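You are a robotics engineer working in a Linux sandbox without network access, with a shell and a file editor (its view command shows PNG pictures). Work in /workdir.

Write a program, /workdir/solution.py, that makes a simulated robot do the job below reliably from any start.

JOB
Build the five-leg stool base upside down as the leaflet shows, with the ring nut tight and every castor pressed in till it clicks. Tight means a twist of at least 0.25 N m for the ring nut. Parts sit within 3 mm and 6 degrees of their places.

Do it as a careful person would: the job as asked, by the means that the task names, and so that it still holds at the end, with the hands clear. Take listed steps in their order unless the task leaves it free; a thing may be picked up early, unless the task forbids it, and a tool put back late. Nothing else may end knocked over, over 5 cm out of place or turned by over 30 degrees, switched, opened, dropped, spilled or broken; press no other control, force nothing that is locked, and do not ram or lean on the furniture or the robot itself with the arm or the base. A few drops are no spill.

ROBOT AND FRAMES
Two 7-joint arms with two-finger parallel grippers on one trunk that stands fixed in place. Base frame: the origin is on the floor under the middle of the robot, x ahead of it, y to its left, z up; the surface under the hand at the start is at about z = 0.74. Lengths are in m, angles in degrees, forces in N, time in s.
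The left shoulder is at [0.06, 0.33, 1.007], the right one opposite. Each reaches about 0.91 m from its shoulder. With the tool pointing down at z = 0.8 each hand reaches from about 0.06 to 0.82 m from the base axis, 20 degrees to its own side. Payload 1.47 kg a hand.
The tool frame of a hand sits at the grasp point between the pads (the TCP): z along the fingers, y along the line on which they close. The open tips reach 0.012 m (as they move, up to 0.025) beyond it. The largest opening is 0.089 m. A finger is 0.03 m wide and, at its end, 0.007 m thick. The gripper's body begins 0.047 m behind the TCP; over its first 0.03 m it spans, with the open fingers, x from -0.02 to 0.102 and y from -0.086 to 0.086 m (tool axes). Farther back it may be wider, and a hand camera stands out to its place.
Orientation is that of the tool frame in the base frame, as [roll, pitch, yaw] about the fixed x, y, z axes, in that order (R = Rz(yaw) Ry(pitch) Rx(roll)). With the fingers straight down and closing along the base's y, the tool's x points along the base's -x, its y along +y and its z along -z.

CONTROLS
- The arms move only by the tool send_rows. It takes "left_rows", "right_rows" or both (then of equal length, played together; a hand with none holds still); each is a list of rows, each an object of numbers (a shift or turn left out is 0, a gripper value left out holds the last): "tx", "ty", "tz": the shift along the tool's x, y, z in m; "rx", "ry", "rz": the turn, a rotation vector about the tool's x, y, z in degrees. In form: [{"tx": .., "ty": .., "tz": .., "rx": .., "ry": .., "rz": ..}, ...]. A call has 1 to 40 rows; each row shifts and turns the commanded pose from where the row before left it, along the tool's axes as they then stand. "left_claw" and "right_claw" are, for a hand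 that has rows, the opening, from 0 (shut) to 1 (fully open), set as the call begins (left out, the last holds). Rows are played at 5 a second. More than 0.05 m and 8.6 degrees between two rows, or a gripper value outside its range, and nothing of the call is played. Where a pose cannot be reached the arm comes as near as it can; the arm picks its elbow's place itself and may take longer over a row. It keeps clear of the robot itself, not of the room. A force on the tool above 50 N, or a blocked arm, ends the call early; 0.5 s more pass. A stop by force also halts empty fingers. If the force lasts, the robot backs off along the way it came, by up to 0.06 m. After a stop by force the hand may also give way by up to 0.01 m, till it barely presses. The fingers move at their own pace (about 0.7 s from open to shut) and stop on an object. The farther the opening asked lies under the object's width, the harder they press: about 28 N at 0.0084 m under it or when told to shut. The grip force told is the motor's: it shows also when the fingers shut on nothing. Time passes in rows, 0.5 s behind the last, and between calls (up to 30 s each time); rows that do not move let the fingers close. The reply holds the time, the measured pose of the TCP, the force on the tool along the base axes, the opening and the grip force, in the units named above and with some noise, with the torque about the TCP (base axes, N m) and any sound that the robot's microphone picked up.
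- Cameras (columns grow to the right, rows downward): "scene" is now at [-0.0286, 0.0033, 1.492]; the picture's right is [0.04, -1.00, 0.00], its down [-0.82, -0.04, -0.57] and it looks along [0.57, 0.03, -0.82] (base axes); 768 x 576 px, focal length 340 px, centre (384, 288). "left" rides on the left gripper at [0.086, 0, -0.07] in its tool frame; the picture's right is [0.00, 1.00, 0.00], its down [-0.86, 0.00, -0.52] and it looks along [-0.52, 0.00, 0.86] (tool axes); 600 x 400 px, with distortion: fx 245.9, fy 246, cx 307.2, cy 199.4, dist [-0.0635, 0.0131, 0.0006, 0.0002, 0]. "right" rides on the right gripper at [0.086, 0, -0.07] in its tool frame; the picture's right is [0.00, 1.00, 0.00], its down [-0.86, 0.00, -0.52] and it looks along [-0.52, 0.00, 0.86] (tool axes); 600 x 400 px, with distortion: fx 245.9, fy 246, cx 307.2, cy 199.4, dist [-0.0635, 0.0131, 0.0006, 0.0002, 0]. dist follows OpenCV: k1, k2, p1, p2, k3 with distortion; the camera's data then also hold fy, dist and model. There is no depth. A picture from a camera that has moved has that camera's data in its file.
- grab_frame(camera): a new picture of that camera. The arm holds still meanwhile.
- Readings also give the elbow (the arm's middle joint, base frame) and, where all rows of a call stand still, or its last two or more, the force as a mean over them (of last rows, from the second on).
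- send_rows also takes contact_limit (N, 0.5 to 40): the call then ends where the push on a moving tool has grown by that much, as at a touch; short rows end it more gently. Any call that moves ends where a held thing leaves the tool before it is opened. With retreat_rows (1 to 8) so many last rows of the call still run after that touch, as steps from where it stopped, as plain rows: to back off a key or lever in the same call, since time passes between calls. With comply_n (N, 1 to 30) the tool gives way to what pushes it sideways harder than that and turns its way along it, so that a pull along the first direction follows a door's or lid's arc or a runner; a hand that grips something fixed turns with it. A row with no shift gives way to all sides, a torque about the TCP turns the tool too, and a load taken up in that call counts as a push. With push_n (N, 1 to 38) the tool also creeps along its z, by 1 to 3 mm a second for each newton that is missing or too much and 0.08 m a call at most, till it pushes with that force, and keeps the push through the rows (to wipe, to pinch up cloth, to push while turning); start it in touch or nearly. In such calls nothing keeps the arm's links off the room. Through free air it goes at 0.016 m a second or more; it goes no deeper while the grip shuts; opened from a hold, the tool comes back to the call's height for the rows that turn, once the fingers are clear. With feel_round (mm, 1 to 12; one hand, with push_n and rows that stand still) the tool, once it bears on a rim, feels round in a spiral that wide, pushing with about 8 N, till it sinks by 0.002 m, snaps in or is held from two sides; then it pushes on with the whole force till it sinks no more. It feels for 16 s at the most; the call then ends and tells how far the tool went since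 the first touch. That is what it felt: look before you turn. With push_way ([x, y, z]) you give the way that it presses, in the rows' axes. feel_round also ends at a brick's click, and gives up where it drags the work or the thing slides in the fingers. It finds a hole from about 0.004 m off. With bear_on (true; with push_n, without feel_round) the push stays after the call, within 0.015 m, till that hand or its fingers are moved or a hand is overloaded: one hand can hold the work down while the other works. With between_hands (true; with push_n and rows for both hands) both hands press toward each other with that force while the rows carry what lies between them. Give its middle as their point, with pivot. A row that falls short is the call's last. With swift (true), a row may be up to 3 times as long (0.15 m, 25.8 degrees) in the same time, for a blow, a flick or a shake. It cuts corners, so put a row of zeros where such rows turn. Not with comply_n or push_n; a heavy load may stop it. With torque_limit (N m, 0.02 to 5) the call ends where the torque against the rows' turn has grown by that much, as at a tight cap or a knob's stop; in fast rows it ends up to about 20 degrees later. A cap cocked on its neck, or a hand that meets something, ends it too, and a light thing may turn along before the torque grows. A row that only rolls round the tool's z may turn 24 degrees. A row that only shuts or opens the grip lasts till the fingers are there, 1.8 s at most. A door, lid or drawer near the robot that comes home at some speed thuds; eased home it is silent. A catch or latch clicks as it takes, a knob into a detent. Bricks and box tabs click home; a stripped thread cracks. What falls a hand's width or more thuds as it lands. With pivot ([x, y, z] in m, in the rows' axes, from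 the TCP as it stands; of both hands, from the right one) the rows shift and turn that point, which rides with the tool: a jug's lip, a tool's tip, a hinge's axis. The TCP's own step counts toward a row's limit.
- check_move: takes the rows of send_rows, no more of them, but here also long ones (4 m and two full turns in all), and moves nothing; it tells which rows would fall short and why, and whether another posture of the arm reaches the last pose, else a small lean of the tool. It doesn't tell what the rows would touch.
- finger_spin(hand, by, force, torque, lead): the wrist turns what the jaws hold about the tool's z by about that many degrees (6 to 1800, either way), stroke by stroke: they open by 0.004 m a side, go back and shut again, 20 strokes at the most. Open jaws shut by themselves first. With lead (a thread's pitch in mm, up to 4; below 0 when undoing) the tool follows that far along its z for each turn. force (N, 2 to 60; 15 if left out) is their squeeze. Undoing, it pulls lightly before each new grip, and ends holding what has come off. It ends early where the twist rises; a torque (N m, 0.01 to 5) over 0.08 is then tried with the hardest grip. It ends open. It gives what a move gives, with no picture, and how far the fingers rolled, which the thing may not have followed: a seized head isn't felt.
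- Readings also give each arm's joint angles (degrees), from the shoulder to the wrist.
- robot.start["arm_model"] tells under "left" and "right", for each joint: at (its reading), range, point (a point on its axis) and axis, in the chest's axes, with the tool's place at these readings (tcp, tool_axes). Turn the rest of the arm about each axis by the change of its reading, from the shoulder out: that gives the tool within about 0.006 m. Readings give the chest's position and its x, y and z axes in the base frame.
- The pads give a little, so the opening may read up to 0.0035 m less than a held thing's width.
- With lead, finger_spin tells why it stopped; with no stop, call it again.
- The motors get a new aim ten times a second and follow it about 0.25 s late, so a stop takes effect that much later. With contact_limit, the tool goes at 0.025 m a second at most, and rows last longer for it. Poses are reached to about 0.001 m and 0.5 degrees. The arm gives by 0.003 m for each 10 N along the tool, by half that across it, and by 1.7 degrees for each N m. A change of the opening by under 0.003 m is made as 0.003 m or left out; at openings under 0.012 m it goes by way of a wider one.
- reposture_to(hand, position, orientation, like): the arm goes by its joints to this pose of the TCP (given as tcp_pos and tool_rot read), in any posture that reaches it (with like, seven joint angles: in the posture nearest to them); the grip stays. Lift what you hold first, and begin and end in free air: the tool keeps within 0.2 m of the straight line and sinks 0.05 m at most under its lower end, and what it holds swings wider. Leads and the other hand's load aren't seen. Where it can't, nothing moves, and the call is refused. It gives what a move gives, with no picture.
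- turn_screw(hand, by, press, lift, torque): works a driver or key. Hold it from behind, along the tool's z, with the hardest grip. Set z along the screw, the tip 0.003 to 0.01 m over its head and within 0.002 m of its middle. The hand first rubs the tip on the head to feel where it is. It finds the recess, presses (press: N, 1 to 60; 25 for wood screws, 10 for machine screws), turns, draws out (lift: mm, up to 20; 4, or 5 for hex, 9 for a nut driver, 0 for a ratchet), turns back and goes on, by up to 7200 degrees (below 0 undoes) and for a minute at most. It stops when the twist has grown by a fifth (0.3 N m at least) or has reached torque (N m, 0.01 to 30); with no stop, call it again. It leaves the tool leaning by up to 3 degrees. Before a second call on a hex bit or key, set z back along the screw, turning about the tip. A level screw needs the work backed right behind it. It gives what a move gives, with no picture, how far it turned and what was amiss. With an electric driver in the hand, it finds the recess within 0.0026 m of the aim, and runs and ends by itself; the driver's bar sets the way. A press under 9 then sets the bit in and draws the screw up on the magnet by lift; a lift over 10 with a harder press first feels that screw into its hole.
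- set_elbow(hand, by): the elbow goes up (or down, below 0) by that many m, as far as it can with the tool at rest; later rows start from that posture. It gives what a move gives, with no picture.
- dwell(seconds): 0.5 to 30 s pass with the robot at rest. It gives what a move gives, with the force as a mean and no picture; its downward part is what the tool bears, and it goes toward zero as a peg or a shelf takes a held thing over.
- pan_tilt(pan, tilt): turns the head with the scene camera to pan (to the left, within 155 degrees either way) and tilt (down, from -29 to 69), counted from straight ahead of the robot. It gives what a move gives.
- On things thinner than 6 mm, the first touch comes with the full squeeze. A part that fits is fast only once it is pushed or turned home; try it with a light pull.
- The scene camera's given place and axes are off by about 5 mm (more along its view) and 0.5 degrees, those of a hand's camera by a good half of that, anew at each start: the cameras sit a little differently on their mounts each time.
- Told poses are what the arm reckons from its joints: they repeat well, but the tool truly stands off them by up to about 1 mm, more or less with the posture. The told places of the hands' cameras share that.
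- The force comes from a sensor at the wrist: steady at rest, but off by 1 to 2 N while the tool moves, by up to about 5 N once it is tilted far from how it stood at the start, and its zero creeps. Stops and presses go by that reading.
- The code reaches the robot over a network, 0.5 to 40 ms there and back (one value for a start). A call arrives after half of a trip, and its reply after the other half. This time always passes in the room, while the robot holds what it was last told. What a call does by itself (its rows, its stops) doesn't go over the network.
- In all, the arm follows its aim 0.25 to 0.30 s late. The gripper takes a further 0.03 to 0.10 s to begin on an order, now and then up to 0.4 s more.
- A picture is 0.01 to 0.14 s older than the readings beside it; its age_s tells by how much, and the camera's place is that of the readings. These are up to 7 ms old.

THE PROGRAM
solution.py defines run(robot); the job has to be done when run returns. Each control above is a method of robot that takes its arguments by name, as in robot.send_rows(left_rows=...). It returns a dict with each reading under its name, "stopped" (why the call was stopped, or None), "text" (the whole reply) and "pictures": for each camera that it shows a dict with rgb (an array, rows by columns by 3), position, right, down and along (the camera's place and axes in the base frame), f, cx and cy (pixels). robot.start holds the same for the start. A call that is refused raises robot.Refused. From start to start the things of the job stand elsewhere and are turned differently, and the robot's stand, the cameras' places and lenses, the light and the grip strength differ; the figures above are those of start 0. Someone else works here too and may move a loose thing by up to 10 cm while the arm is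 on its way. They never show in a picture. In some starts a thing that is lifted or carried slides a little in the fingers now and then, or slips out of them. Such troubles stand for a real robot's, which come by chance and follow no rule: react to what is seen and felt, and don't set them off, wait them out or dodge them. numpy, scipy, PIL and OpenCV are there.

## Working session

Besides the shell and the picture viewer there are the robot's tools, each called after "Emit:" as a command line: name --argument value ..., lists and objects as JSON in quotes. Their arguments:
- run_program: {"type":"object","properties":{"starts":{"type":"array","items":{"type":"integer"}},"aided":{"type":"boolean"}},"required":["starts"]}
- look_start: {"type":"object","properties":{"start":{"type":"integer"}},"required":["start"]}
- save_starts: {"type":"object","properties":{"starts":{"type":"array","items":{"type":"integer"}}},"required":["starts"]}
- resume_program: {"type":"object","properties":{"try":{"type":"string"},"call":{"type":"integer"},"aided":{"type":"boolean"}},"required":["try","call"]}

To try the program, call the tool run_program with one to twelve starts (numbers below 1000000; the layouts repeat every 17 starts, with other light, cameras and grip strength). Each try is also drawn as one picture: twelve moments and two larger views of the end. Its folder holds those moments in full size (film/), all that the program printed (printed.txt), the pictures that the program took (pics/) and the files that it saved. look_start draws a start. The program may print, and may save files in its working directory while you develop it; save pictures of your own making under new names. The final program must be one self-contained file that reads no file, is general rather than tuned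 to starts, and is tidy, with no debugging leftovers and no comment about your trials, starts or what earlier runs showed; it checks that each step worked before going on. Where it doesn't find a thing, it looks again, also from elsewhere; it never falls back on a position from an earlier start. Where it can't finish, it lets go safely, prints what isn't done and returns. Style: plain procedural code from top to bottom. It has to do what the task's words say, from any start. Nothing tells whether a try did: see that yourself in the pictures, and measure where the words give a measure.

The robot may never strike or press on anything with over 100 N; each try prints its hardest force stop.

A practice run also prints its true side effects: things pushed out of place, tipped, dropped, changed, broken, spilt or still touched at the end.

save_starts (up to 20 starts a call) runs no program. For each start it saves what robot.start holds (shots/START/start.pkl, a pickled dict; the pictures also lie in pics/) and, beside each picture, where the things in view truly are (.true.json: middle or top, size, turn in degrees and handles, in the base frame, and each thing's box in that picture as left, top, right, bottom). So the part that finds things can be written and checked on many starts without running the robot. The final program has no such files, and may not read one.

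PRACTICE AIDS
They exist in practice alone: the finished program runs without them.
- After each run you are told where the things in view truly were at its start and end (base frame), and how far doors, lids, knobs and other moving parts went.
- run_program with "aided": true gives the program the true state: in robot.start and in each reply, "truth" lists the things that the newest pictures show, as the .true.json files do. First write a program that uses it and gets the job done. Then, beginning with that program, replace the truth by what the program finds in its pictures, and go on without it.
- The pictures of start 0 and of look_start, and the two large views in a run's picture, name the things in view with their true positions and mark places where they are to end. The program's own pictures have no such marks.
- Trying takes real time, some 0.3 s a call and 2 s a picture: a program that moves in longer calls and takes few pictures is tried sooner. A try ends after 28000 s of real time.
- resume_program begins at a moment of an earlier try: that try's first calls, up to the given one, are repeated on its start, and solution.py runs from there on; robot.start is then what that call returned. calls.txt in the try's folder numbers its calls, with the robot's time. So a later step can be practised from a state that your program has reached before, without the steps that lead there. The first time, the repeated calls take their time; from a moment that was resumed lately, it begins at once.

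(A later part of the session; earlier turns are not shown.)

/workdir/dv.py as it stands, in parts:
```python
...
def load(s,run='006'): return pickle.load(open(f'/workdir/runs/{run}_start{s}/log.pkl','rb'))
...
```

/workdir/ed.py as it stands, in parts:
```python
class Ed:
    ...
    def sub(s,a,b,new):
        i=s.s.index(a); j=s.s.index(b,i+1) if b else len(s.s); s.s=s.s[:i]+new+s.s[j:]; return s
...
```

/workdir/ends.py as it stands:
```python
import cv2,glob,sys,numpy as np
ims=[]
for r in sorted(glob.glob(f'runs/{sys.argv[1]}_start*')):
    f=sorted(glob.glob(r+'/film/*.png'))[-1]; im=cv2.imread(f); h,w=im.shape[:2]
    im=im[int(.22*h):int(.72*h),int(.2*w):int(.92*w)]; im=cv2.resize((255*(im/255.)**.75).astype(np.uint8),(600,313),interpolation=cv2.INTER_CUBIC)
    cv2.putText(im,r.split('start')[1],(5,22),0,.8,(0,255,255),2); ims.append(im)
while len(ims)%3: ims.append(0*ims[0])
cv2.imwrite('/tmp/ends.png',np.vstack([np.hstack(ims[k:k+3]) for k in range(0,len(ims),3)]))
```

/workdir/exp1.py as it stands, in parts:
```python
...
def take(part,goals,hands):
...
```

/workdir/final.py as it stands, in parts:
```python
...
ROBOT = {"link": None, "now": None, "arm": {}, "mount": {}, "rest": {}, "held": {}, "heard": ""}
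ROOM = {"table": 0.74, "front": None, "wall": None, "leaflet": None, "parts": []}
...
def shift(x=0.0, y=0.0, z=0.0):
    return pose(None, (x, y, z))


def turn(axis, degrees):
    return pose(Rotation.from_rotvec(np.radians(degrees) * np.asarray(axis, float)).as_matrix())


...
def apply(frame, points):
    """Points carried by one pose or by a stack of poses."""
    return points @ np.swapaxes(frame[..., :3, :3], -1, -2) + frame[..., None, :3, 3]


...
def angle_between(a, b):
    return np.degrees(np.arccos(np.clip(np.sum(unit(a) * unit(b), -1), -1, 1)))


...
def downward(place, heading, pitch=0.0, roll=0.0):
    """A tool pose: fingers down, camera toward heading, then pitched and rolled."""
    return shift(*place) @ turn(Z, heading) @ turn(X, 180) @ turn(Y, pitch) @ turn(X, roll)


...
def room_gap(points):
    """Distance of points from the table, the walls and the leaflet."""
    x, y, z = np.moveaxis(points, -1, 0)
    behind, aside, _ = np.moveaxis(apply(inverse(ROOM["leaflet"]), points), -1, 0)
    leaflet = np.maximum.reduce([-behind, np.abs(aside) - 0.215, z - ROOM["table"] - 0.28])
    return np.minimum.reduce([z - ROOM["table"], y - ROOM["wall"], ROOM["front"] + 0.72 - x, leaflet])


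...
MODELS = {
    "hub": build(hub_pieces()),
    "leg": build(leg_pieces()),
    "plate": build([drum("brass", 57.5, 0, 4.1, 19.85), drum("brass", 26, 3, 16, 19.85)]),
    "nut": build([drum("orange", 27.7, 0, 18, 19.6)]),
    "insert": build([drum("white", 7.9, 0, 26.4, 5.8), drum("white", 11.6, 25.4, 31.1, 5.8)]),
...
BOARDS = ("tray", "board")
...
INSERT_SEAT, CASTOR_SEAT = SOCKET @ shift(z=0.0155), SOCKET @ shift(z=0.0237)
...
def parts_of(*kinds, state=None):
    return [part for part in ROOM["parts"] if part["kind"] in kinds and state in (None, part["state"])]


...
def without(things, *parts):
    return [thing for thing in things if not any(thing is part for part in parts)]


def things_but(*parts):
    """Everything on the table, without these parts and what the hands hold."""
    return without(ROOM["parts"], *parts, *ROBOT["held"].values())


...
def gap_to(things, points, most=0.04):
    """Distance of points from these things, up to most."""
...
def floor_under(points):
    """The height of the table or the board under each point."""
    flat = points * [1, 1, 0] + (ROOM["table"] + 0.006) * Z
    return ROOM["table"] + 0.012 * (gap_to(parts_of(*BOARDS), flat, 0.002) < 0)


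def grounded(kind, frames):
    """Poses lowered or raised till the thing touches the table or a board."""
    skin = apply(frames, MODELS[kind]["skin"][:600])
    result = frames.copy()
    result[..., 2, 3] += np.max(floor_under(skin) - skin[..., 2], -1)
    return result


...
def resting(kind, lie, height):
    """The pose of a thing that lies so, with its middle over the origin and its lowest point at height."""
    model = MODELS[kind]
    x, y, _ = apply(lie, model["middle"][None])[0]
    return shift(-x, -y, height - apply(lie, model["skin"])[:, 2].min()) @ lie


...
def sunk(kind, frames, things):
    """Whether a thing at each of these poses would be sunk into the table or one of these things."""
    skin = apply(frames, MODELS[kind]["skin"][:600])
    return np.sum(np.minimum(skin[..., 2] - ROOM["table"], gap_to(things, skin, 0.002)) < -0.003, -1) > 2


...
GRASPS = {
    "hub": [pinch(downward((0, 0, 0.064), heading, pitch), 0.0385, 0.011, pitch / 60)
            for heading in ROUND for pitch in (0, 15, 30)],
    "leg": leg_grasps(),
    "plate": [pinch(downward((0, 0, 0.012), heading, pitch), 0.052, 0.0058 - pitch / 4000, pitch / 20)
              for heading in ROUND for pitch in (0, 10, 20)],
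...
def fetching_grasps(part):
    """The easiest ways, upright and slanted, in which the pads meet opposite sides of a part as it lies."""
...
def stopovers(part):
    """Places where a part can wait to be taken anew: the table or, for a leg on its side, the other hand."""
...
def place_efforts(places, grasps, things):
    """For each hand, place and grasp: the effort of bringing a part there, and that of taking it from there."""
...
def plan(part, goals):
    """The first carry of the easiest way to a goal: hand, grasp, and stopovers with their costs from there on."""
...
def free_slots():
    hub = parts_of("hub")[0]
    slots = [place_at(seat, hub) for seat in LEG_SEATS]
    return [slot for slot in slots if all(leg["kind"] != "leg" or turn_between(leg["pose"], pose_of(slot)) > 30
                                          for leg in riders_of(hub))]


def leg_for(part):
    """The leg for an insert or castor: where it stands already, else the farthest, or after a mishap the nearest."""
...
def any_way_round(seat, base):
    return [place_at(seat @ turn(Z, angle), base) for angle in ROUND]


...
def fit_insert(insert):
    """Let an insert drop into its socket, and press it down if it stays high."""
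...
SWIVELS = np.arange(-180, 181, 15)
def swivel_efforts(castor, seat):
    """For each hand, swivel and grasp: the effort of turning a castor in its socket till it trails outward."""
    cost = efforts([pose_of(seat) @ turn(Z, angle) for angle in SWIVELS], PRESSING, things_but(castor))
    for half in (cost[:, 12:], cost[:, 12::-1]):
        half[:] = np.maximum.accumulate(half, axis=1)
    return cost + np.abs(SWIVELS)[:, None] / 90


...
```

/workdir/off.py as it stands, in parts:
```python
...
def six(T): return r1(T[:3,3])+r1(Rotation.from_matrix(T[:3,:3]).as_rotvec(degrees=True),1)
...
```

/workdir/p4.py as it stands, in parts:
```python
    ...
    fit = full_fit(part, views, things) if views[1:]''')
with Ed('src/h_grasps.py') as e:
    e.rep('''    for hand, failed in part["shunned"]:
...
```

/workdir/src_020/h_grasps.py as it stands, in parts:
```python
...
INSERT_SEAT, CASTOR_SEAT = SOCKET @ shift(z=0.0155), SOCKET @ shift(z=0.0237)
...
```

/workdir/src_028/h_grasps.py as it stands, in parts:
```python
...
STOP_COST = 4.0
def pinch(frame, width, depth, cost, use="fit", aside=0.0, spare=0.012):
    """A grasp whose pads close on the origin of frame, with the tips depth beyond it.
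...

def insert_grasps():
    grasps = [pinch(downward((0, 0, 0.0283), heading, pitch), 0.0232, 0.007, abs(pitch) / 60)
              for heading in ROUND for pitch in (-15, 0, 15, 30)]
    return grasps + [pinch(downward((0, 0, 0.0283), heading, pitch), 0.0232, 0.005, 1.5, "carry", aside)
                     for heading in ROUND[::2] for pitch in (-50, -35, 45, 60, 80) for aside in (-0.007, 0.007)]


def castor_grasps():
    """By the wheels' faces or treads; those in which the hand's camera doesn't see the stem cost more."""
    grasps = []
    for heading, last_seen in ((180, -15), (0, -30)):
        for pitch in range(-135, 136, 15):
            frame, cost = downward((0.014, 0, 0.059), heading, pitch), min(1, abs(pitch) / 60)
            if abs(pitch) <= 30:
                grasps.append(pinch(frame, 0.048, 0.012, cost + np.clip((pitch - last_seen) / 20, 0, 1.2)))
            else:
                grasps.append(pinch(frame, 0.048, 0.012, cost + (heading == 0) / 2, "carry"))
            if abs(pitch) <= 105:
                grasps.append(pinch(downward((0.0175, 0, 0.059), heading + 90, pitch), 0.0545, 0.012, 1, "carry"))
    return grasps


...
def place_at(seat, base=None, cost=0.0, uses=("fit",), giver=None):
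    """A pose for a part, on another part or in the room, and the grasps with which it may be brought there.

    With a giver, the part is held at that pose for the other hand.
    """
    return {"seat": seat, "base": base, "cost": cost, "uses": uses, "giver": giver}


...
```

View /tmp/m.png

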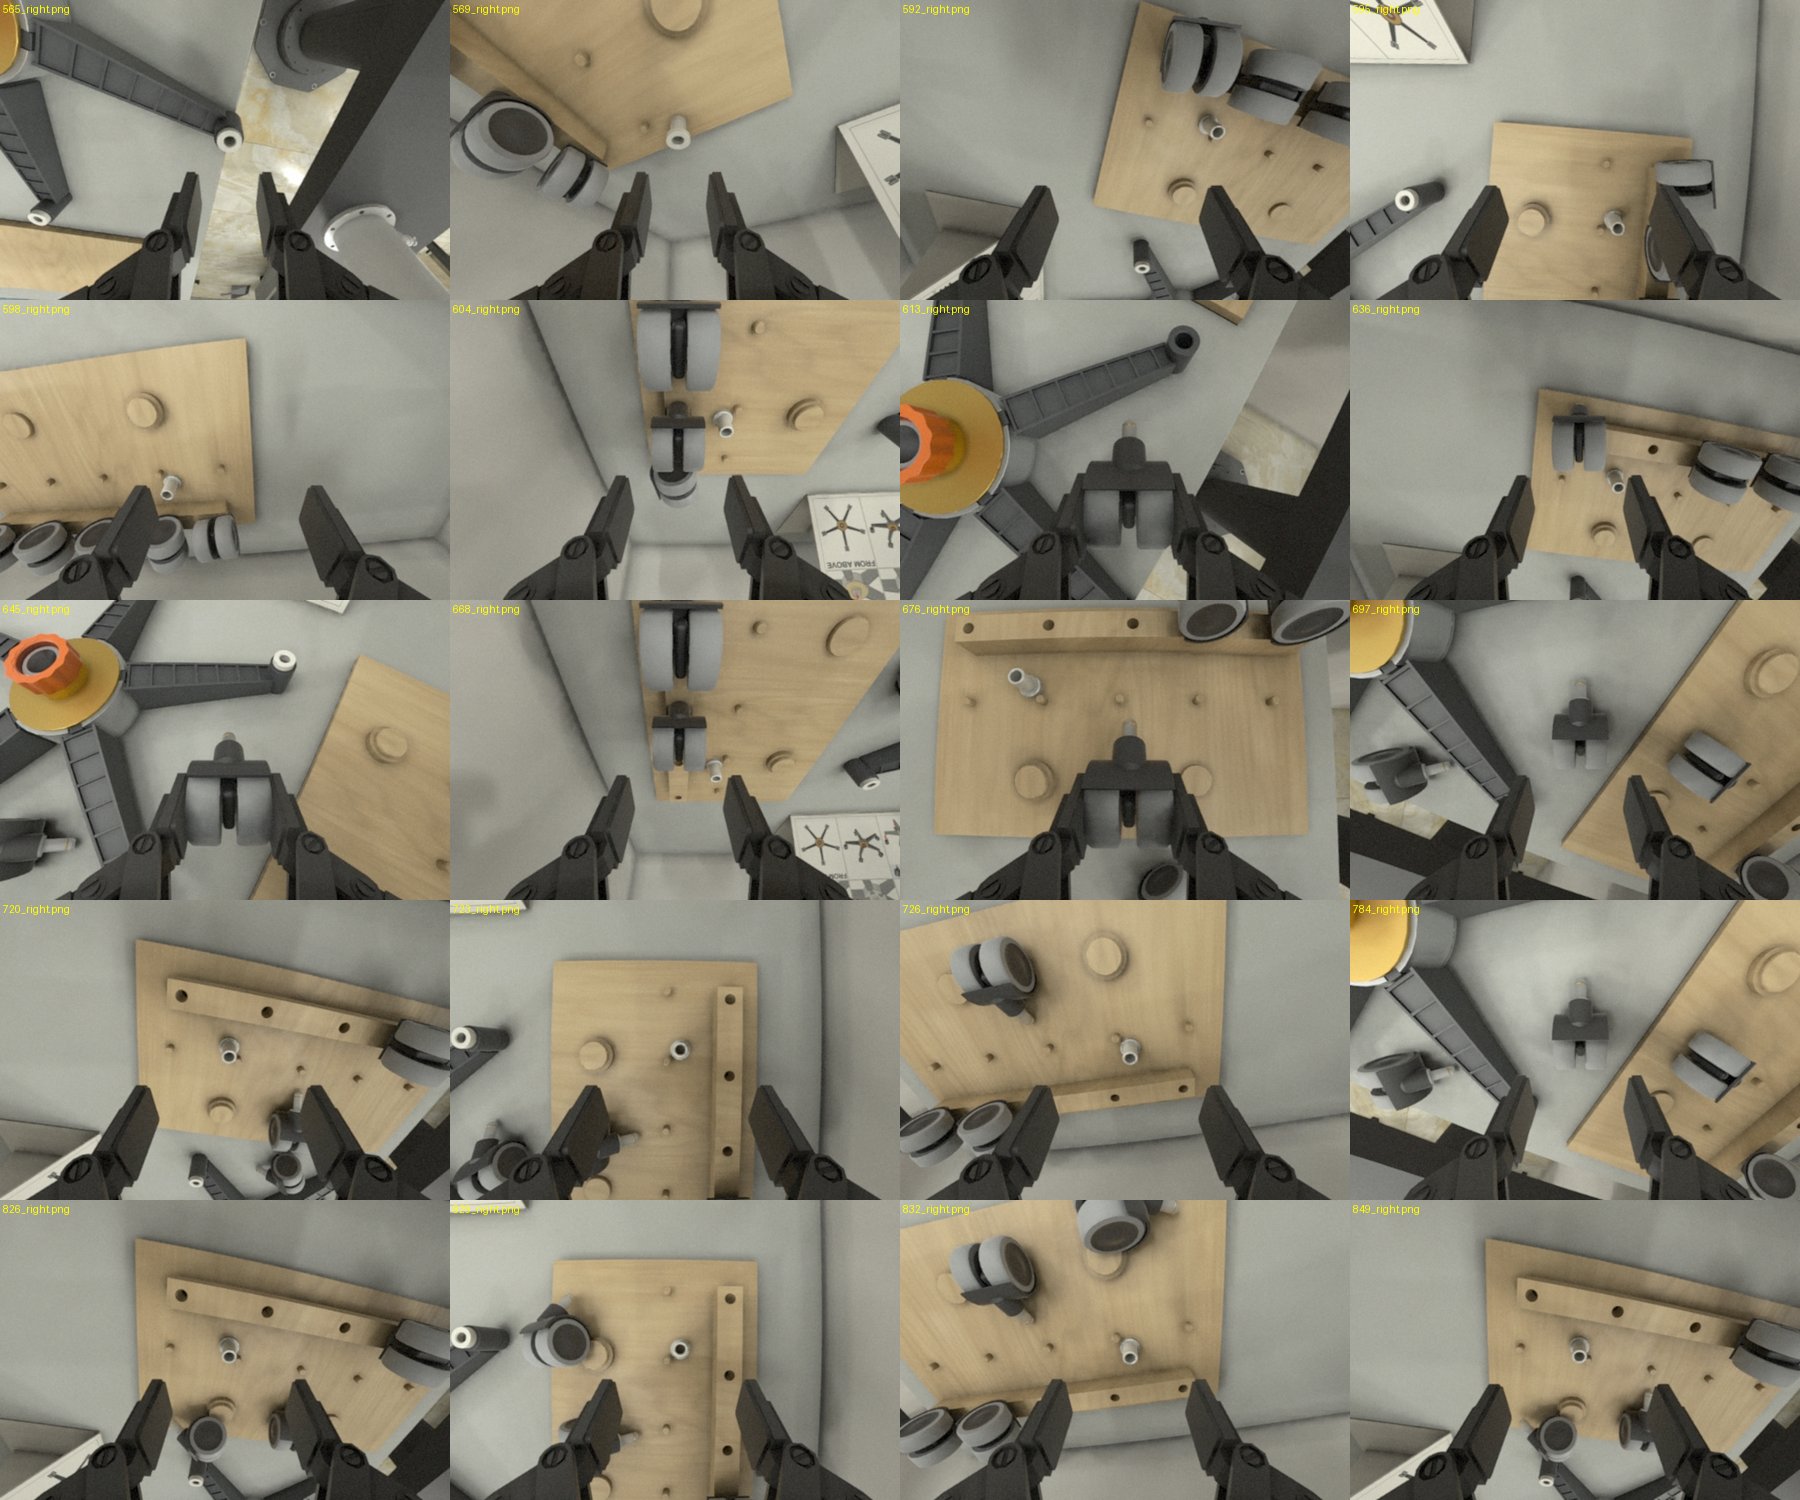

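```bash
cd /workdir && cat mock.py; ls runs/028_start186/ck_*; cat > t50.py <<'E'
from off import *
n,room,rob,now=pickle.load(open(sorted(glob.glob('runs/028_start186/ck_*fit_insert.pkl'))[-1],'rb')); ROOM.update(room); ROBOT.update(rob); ROBOT['now']=now
ins=parts_of('insert',state='loose')[0]; tray=parts_of('tray')[0]
for where in (tray['pose']@shift(0.098,-0.034), shift(0.6,-0.15,0.74), tray['pose']@shift(0,0.03)):
    ins['pose']=grounded('insert',shift(*where[:3,3])@turn(Y,180)); ins['firm']=False
    goals=any_way_round(INSERT_SEAT@shift(z=0.01), leg_for(ins))
    t=time.time(); r=plan(ins,goals); print(six(ins['pose']), None if r is None else (r[0],r[1]['use'],r[1]['cost'],len(r[2])), time.time()-t)
    extra=fetching_grasps(ins); things=things_but(ins)
    print(' extra',len(extra),[ (round(float(angle_between((ins['pose']@g['pose'])[:3,2],-Z))),round(g['width']*1000),round(float(g['pose'][2,3]*1000))) for g in extra])
    stops=stopovers(ins); G=GRASPS['insert']+extra
    gives,takes=place_efforts(stops,G,things)
    tilt=np.array([round(float(angle_between(s['seat'][:3,2],Z))) for s in stops])
    for a in np.unique(tilt): print('  tilt',a,'give(extra)',gives[:,tilt==a][:,:,len(GRASPS['insert']):].min(initial=np.inf),'take(std)',takes[:,tilt==a][:,:,:len(GRASPS['insert'])].min())
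E
OMP_NUM_THREADS=1 python t50.py
```

```text
import pickle, glob, sys, time, traceback
for f in sorted(glob.glob('/workdir/src/[a-z]_*.py')): exec(compile(open(f).read(),f,'exec'))
class Mock:
    class Refused(Exception): pass
    def __init__(s,st): s.start=dict(st); s.now={k:v for k,v in st.items() if k!='pictures'}; s.now.update(text='',stopped=None); s.n=0; s.expect=0; s.swings=0; s.rad=0
    def put(s,h,T,q):
        s.now=dict(s.now); s.now[h+'_tcp_pos']=T[:3,3].tolist(); s.now[h+'_tool_rot']=Rotation.from_matrix(T[:3,:3]).as_euler('xyz',degrees=True).tolist(); s.now[h+'_joint angles']=np.degrees(q).tolist()
    def reposture_to(s,hand,position,orientation,like):
        s.swings+=1; s.rad+=np.abs(np.radians(like)-joints(hand)).max()
        s.put(hand,pose(Rotation.from_euler('xyz',orientation,degrees=True).as_matrix(),position),np.radians(like)); s.now.update(text='',stopped=None); return s.now
    def send_rows(s,**a):
        h='left' if 'left_rows' in a else 'right'; T=tool(h); q=joints(h)[None]; s.n+=1
        for r in a[h+'_rows']:
            if r:
                T=T@nudge([r.get(k,0) for k in('tx','ty','tz')]+[np.radians(r.get(k,0)) for k in('rx','ry','rz')]); q,ok=settle_joints(h,T[None],q)
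                if not ok[0]: print('   !! rows out of reach',h,T[:3,3].round(3)); break
        s.put(h,T,q[0]); s.now.update(text='heard: snap' if getattr(s,'pressing',0) else '',stopped=None)
        if h+'_claw' in a: s.now[h+'_gripper_width']=a[h+'_claw']*FULL_OPENING or s.expect
        return s.now
ROBOT['mount']={c:np.eye(4) for c in HANDS}
def look(c): return {'camera':c,'told':tool(c)@CAMERA_ON_TOOL,'hands':{h:(tool(h),opening(h),joints(h)) for h in HANDS},'load':[{'kind':p['kind'],'pose':tool(h)@p['in_hand']} for h,p in ROBOT['held'].items() if h==c]}
_la=look_around
def look_around(*a): v=_la(*a); say('AROUND%d'%len(v),True); return v
see=lambda p,v:True
def see_held(h,v): p=ROBOT['held'][h]; p['pose']=tool(h)@p['in_hand']; return .5
fit_together=lambda *a:{"riders":[{"share":1}]}
def height_over_seat(h,p,pl): p["pose"]=pose_of(pl); return 0.0
def hunt(p): pt=np.append(middle_of(p)[:2],.77); look_around(nearer_hand(pt),pt,.22,4)
_grip=grip
def grip(h,p,g):
    ROBOT['link'].expect=g['width']; T=p['pose']@g['pose']; r=_grip(h,p,g)
    say(f"{h[0].upper()}{g['use']}{p['pose'][:2,3].round(2)}c{g['cost']:.1f} l{angle_between(T[:3,2],-Z):.0f}"+' NOWAY'*(not r),g['use']!='fit' or not r); return r
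_hover=hover
def hover(h,pl):
    T=tool_over(h,pl,0); r=_hover(h,pl); say(f"->{(pl['base'] or {}).get('kind',pl['giver'] or 'table')}{pose_of(pl)[:2,3].round(2)}l{angle_between(T[:3,2],-Z):.0f} c{pl['cost']:.1f}"+' NOWAY'*(not r),not r or pl['cost']>0); return r
def lower(h,pl,b):
    glide(h,tool_over(h,pl,0)); ROBOT['heard']=''; return 0.0
_play=play
def play(h,rows,*a,**k):
    if 'pivot' in k:
        P=shift(*k['pivot']); D=P@nudge([0,0,0]+[np.radians(rows[0][n]) for n in('rx','ry','rz')])@inverse(P); rows=rows_between(np.eye(4),D,1)*(len(rows)-1); say('swivel %.0f'%(turn_between(np.eye(4),D)*len(rows)))
    return _play(h,rows,*a,**k)
SAID=[]
def say(t,odd=False): SAID.append((t,odd))
def bear_down(h,f): ROBOT['heard']='snap'
_st=steady
def steady(*a): ROBOT['link'].expect=.03; r=_st(*a); ROBOT['link'].expect=.055; return r
def twist_up(h): return True
_sn=screw_nut
def screw_nut(nut):
    global play
    keep=play; play=lambda h,rows,*a,**k: 'torque_limit' in k or keep(h,rows,*a,**k)
    try: _sn(nut)
    finally: play=keep
def straighten_legs(hub):
    for leg in parts_of('leg'): h=steady([leg],1,HANDS); back_off(h,.05); say(h[0])
for s in map(int,sys.argv[1:]):
    room,parts=pickle.load(open(f'v/found{s}.pkl','rb')); ROOM.update(room); ROOM['parts']=parts; ROOM['wall']+=.003; [p.update(stops=[],mishaps=0,doubted=False) for p in parts]
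    st=pickle.load(open(f'shots/{s}/start.pkl','rb')); R=Mock(st); ROBOT.update(link=R,now=R.now,held={},rest={}); learn_arms(st)
    print('=====',s); t0=time.process_time()
    travel('left',rest_pose('left')); park('right'); park('left')
    for step,kind in [(globals()[f.__name__],k) for f,k in STEPS]:
        t=time.process_time(); SAID.clear(); err=None
        try: step(next_part(kind))
        except Exception: err=traceback.format_exc(limit=-3)
        if err or any(o for _,o in SAID) or time.process_time()-t>8: print(' ',step.__name__,' '.join(x for x,_ in SAID).replace('0.','.').replace('  ',' '),'cpu %.0f'%(time.process_time()-t),flush=True)
        if err:
            pickle.dump((ROOM,{k:v for k,v in ROBOT.items() if k!='link'}),open(f'v/mockfail{s}.pkl','wb'))
            print('   !!',*[l.strip()[:110] for l in err.split('\n') if 'line' in l or 'Error' in l or 'Failed:' in l][-3:],sep=' | ')
            if step is not straighten_legs: break
    print('  total cpu',round(time.process_time()-t0),'rows',R.n,'swings',R.swings,'rad',round(R.rad),flush=True)
runs/028_start186/ck_0068set_hub.pkl
runs/028_start186/ck_0087fit_leg.pkl
runs/028_start186/ck_0108fit_leg.pkl
runs/028_start186/ck_0133fit_leg.pkl
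runs/028_start186/ck_0153fit_leg.pkl
runs/028_start186/ck_0174fit_leg.pkl
runs/028_start186/ck_0195fit_plate.pkl
runs/028_start186/ck_0216start_nut.pkl
runs/028_start186/ck_0244screw_nut.pkl
runs/028_start186/ck_0287straighten_legs.pkl
runs/028_start186/ck_0360fit_insert.pkl
runs/028_start186/ck_0403fit_insert.pkl
runs/028_start186/ck_0438fit_insert.pkl
runs/028_start186/ck_0474fit_insert.pkl
runs/028_start186/ck_0498fit_insert.pkl
runs/028_start186/ck_0521fit_castor.pkl
runs/028_start186/ck_0594fit_castor.pkl
runs/028_start186/ck_0649fit_castor.pkl
runs/028_start186/ck_0693fit_castor.pkl
runs/028_start186/ck_0725fit_castor.pkl
runs/028_start186/ck_0799straighten_legs.pkl
[625.9, -322.5, 783.0, 0.0, 180.0, 0.0] None 6.675408601760864
 extra 18 [(15, 20, -5), (15, 20, -5), (0, 16, -6), (0, 16, -6), (0, 16, -6), (0, 16, -6), (15, 20, -5), (15, 20, -5), (30, 16, -3), (30, 16, -3), (30, 16, -3), (30, 16, -3), (30, 16, -3), (25, 24, -4), (25, 24, -4), (30, 16, -3), (45, 20, 0), (61, 24, 4)]
  tilt 0 give(extra) inf take(std) 1.3878436534796706e-10
  tilt 82 give(extra) inf take(std) 1.5011124443803183
  tilt 120 give(extra) inf take(std) 14.439001632025006
  tilt 180 give(extra) 3.000000000202042 take(std) inf
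[600.0, -150.0, 783.0, 0.0, 180.0, 0.0] ('right', 'fetch', np.float64(3.4723167685643372), 170) 7.462093830108643
 extra 32 [(0, 20, -1), (0, 20, -1), (0, 20, -1), (0, 20, -1), (0, 20, -1), (0, 20, -1), (0, 20, -1), (15, 16, -5), (30, 16, -3), (30, 20, -3), (30, 16, -3), (30, 16, -3), (30, 16, -3), (30, 16, -3), (30, 20, -3), (30, 20, -3), (45, 24, 3), (45, 20, 0), (46, 24, 3), (45, 16, 0), (46, 24, 4), (46, 24, 4), (46, 24, 4), (45, 20, 0), (61, 24, 6), (61, 24, 6), (61, 24, 6), (61, 24, 6), (61, 24, 6), (61, 24, 6), (61, 24, 6), (62, 24, 7)]
  tilt 0 give(extra) inf take(std) 1.3878436534796706e-10
  tilt 82 give(extra) inf take(std) 1.5011124443803183
  tilt 120 give(extra) 2.493915316053556 take(std) 14.439001632025006
  tilt 180 give(extra) 3.000000000242551 take(std) inf
[526.2, -261.2, 783.0, 0.0, 180.0, 0.0] ('right', 'fetch', np.float64(3.4723167685643372), 185) 6.650907516479492
 extra 20 [(0, 20, -1), (0, 20, -1), (0, 20, -1), (0, 20, -1), (0, 20, -1), (0, 20, -1), (0, 20, -1), (0, 20, -1), (30, 16, -3), (30, 20, -3), (30, 20, -3), (30, 16, -3), (30, 20, -3), (30, 16, -3), (30, 16, -3), (30, 20, -3), (45, 20, 0), (45, 20, 0), (46, 20, 0), (61, 24, 4)]
  tilt 0 give(extra) inf take(std) 1.3878436534796706e-10
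  tilt 82 give(extra) inf take(std) 1.5011124443803183
  tilt 120 give(extra) 2.3852874866582088 take(std) 14.439001632025006
  tilt 180 give(extra) 3.000000000242551 take(std) inf
```

```bash
cd /workdir && cat > p5.py <<'E'
from ed import Ed
with Ed('src/h_grasps.py') as e:
    e.sub('def insert_grasps():','def castor_grasps','''def insert_grasps():
    """By the flange or, for an insert that stands on its flange, by the other end."""
    grasps = [pinch(downward((0, 0, 0.0283), heading, pitch), 0.0232, 0.007, abs(pitch) / 60)
              for heading in ROUND for pitch in (-15, 0, 15, 30)]
    grasps += [pinch(downward((0, 0, 0.0283), heading, pitch), 0.0232, 0.005, 1.5, "carry", aside)
               for heading in ROUND[::2] for pitch in (-50, -35, 45, 60, 80) for aside in (-0.007, 0.007)]
    return grasps + [pinch(downward((0, 0, 0.005), heading, pitch), 0.0158, 0.007, 1.5, "carry")
                     for heading in ROUND[::2] for pitch in (-150, -120, 120, 150, 165)]


''')
E
python p5.py && sed -n 25,40p src/h_grasps.py && sed -i 's/gives\[:,tilt==a\]\[:,:,len(GRASPS\[.insert.\]):\]/gives[:,tilt==a][:,:,216:]/' t50.py && OMP_NUM_THREADS=1 python t50.py | grep -v extra\ 
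cat > t51.py <<'E'
from off import *
import sys
ck=sys.argv[1]; kind=sys.argv[2]; N=int(sys.argv[3]); rng=np.random.default_rng(int(sys.argv[4]))
n,room,rob,now=pickle.load(open(sorted(glob.glob(ck))[-1],'rb')); ROOM.update(room); ROBOT.update(rob); ROBOT['now']=now
part=parts_of(kind,state='loose')[0]; hub=parts_of('hub')[0]
lies={'insert':{'down':turn(Y,180),'lying':turn(Y,81.5)},'leg':{'down':turn(X,180)@turn(Y,1.8),'side+':turn(X,90),'side-':turn(X,-90)},'nut':{'edge':turn(Y,90),'down':turn(Y,180)},
 'castor':{str(p):turn(Y,p) for p in (-125,-92,55,120,170)}|{'side':turn(X,90)}}[kind]
if len(sys.argv)>5: lies={k:lies[k] for k in sys.argv[5:]}
for name,lie in lies.items():
    out=[]
    while len(out)<N:
        spot=(ROOM['front']+rng.uniform(.05,.42),rng.uniform(-.4,.5) if kind!='leg' else rng.uniform(0,.55))
        T=grounded(kind,shift(*spot)@turn(Z,rng.uniform(0,360))@resting(kind,lie@turn(Z,rng.uniform(0,360)*(kind in('insert','nut'))),.74))
        body=apply(T,MODELS[kind]['skin'][:300])
        if gap_to(without(things_but(part),*parts_of(*BOARDS)),body).min()<0.003 or np.ptp(floor_under(body))>0 or room_gap(body+.02*Z).min()<0.01 or sunk(kind,T,things_but(part)) or body[:,0].min()<ROOM['front']: continue
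        part['pose']=T
        if kind=='insert': goals=any_way_round(INSERT_SEAT@shift(z=0.01), leg_for(part))
        if kind=='leg': goals=free_slots()
        if kind=='nut': goals=any_way_round(shift(z=0.068),hub)
        if kind=='castor':
            seat=place_at(CASTOR_SEAT,leg_for(part)); goals=[seat]+[place_at(CASTOR_SEAT@turn(Z,a),seat['base'],STOP_COST+c,('fit','carry')) for a,c in zip(SWIVELS,swivel_efforts(part,seat).min((0,2))) if np.isfinite(c)]
        r=plan(part,goals)
        out.append(f"{np.round(spot,2).tolist()}:"+('NONE' if r is None else r[1]['use']))
    print(kind,name,*out,flush=True)
E
```

```text
    for side in (1, -1):
        frame = shift(0.155, 0.006 * side, 0.015) @ turn(X, -90 * side) @ downward((0, 0, 0), 0)
        grasps.append(pinch(frame, 0.031, 0.011, 1, "pass", spare=0.016))
    return grasps


def insert_grasps():
    """By the flange or, for an insert that stands on its flange, by the other end."""
    grasps = [pinch(downward((0, 0, 0.0283), heading, pitch), 0.0232, 0.007, abs(pitch) / 60)
              for heading in ROUND for pitch in (-15, 0, 15, 30)]
    grasps += [pinch(downward((0, 0, 0.0283), heading, pitch), 0.0232, 0.005, 1.5, "carry", aside)
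               for heading in ROUND[::2] for pitch in (-50, -35, 45, 60, 80) for aside in (-0.007, 0.007)]
    return grasps + [pinch(downward((0, 0, 0.005), heading, pitch), 0.0158, 0.007, 1.5, "carry")
                     for heading in ROUND[::2] for pitch in (-150, -120, 120, 150, 165)]


[625.9, -322.5, 783.0, 0.0, 180.0, 0.0] ('right', 'carry', 1.5, 186) 8.555691957473755
  tilt 0 give(extra) inf take(std) 1.3878436534796706e-10
  tilt 82 give(extra) inf take(std) 1.5011124443803183
  tilt 120 give(extra) 2.000000000171773 take(std) 1.5000000001717726
  tilt 180 give(extra) 3.000000000202042 take(std) 1.6111730363693522
[600.0, -150.0, 783.0, 0.0, 180.0, 0.0] ('right', 'carry', 1.5, 186) 9.662571430206299
  tilt 0 give(extra) inf take(std) 1.3878436534796706e-10
  tilt 82 give(extra) inf take(std) 1.5011124443803183
  tilt 120 give(extra) 2.000000000171773 take(std) 1.5000000001717726
  tilt 180 give(extra) 3.000000000242551 take(std) 1.6111730363693522
[526.2, -261.2, 783.0, 0.0, 180.0, 0.0] ('right', 'carry', 1.5, 186) 9.369508743286133
  tilt 0 give(extra) inf take(std) 1.3878436534796706e-10
  tilt 82 give(extra) inf take(std) 1.5011124443803183
  tilt 120 give(extra) 2.000000000171773 take(std) 1.5000000001717726
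  tilt 180 give(extra) 3.000000000242551 take(std) 1.6111730363693522
```

```bash
cd /workdir && export OMP_NUM_THREADS=1; (python t51.py 'runs/028_start186/ck_*fit_insert.pkl' insert 9 1; python t51.py 'runs/028_start186/ck_*start_nut.pkl' nut 5 1 ) > /tmp/a.txt 2>&1 & (python t51.py 'runs/028_start186/ck_0153fit_leg.pkl' leg 5 1; python t51.py 'runs/028_start186/ck_0649fit_castor.pkl' castor 4 1) > /tmp/b.txt 2>&1; wait; cat /tmp/a.txt /tmp/b.txt
```

```text
insert down [0.51, 0.46]:carry [0.37, -0.04]:carry [0.68, 0.25]:carry [0.38, 0.47]:carry [0.55, 0.3]:carry [0.34, 0.08]:carry [0.63, 0.06]:carry [0.38, 0.34]:carry [0.39, 0.32]:carry
insert lying [0.62, 0.47]:carry [0.57, 0.43]:carry [0.57, -0.18]:fetch [0.63, -0.34]:fetch [0.46, -0.11]:fetch [0.36, 0.17]:NONE [0.56, -0.01]:NONE [0.62, -0.09]:NONE [0.69, -0.18]:carry
nut edge [0.51, 0.46]:fetch [0.37, -0.04]:NONE [0.68, 0.25]:fetch [0.38, 0.47]:fetch [0.55, 0.3]:fetch
nut down [0.63, 0.06]:NONE [0.39, 0.32]:NONE [0.62, 0.47]:NONE [0.57, 0.43]:NONE [0.36, 0.17]:NONE
leg down [0.37, 0.22]:NONE [0.63, 0.28]:NONE [0.64, 0.47]:NONE [0.65, 0.23]:NONE [0.57, 0.51]:NONE
leg side+ [0.54, 0.5]:pass [0.39, 0.22]:pass [0.34, 0.1]:pass [0.57, 0.46]:pass [0.33, 0.05]:pass
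leg side- [0.63, 0.03]:pass [0.35, 0.04]:pass [0.35, 0.17]:pass [0.67, 0.5]:pass [0.62, 0.55]:pass
castor -125 [0.51, 0.46]:carry [0.37, -0.04]:carry [0.68, 0.25]:fetch [0.38, 0.47]:carry
castor -92 [0.55, 0.3]:carry [0.62, 0.47]:carry [0.57, 0.43]:carry [0.36, 0.17]:carry
castor 55 [0.42, 0.29]:fit [0.68, 0.3]:carry [0.54, 0.43]:fit [0.35, 0.04]:fit
castor 120 [0.52, -0.27]:carry [0.39, -0.05]:fetch [0.47, 0.48]:carry [0.52, -0.12]:carry
castor 170 [0.4, 0.49]:fetch [0.56, -0.06]:fetch [0.33, 0.04]:fetch [0.33, -0.13]:fetch
castor side [0.53, -0.05]:carry [0.64, 0.26]:carry [0.52, 0.3]:fetch [0.38, 0.46]:carry
```

```bash
cd /workdir && ls && wc -l src/*.py && diff -r src src_028 && cmp solution.py runs/031_start187/solution.py && echo same
```

```text
__pycache__
armov.py
build.py
cal.pkl
dev_common.py
diag.py
diag2.py
dims.json
dv.py
e1.py
e2.py
ed.py
ends.py
exp1.py
exp2.py
exp3.py
exp4.py
exp5.py
exp_common.py
final.py
kin0.py
lg.sh
m1.txt
m2.txt
mock.py
mont.py
off.py
ortho0.py
p1.py
p2.py
p3.py
p4.py
p5.py
pics
runs
shapes_dev.py
shots
solution.py
src
src_020
src_021
src_022
src_023
src_024
src_026
src_027
src_028
src_old
st1.py
start0
stub.py
t1.py
t10.py
t11.py
t12.py
t13.py
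t14.py
t15.py
t16.py
t17.py
t18.py
t19.py
t2.py
t20.py
t21.py
t22.py
t23.py
t24.py
t25.py
t26.py
t27.py
t28.py
t29.py
t3.py
t30.py
t31.py
t32.py
t33.py
t34.py
t35.py
t36.py
t37.py
t38.py
t39.py
t4.py
t40.py
t41.py
t42.py
t43.py
t44.py
t45.py
t46.py
t47.py
t48.py
t49.py
t5.py
t50.py
t51.py
t6.py
t7.py
t8.py
t9.py
t_ortho.py
t_room.py
t_shape.py
v
    92 src/a_geometry.py
   185 src/b_arm.py
   115 src/c_shapes.py
   119 src/d_models.py
   225 src/e_sight.py
   370 src/f_finding.py
   230 src/g_motion.py
   256 src/h_grasps.py
   375 src/i_handling.py
   459 src/j_job.py
  2426 total
diff -r src/h_grasps.py src_028/h_grasps.py
32d31
<     """By the flange or, for an insert that stands on its flange, by the other end."""
35,38c34,35
<     grasps += [pinch(downward((0, 0, 0.0283), heading, pitch), 0.0232, 0.005, 1.5, "carry", aside)
<                for heading in ROUND[::2] for pitch in (-50, -35, 45, 60, 80) for aside in (-0.007, 0.007)]
<     return grasps + [pinch(downward((0, 0, 0.005), heading, pitch), 0.0158, 0.007, 1.5, "carry")
<                      for heading in ROUND[::2] for pitch in (-150, -120, 120, 150, 165)]
---
>     return grasps + [pinch(downward((0, 0, 0.0283), heading, pitch), 0.0232, 0.005, 1.5, "carry", aside)
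>                      for heading in ROUND[::2] for pitch in (-50, -35, 45, 60, 80) for aside in (-0.007, 0.007)]
```

```bash
cd /workdir && python ends.py 031; ls -la /tmp/ends.png
```

```text
-rw-r--r-- 1 agent agent 2204752 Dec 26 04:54 /tmp/ends.png
```

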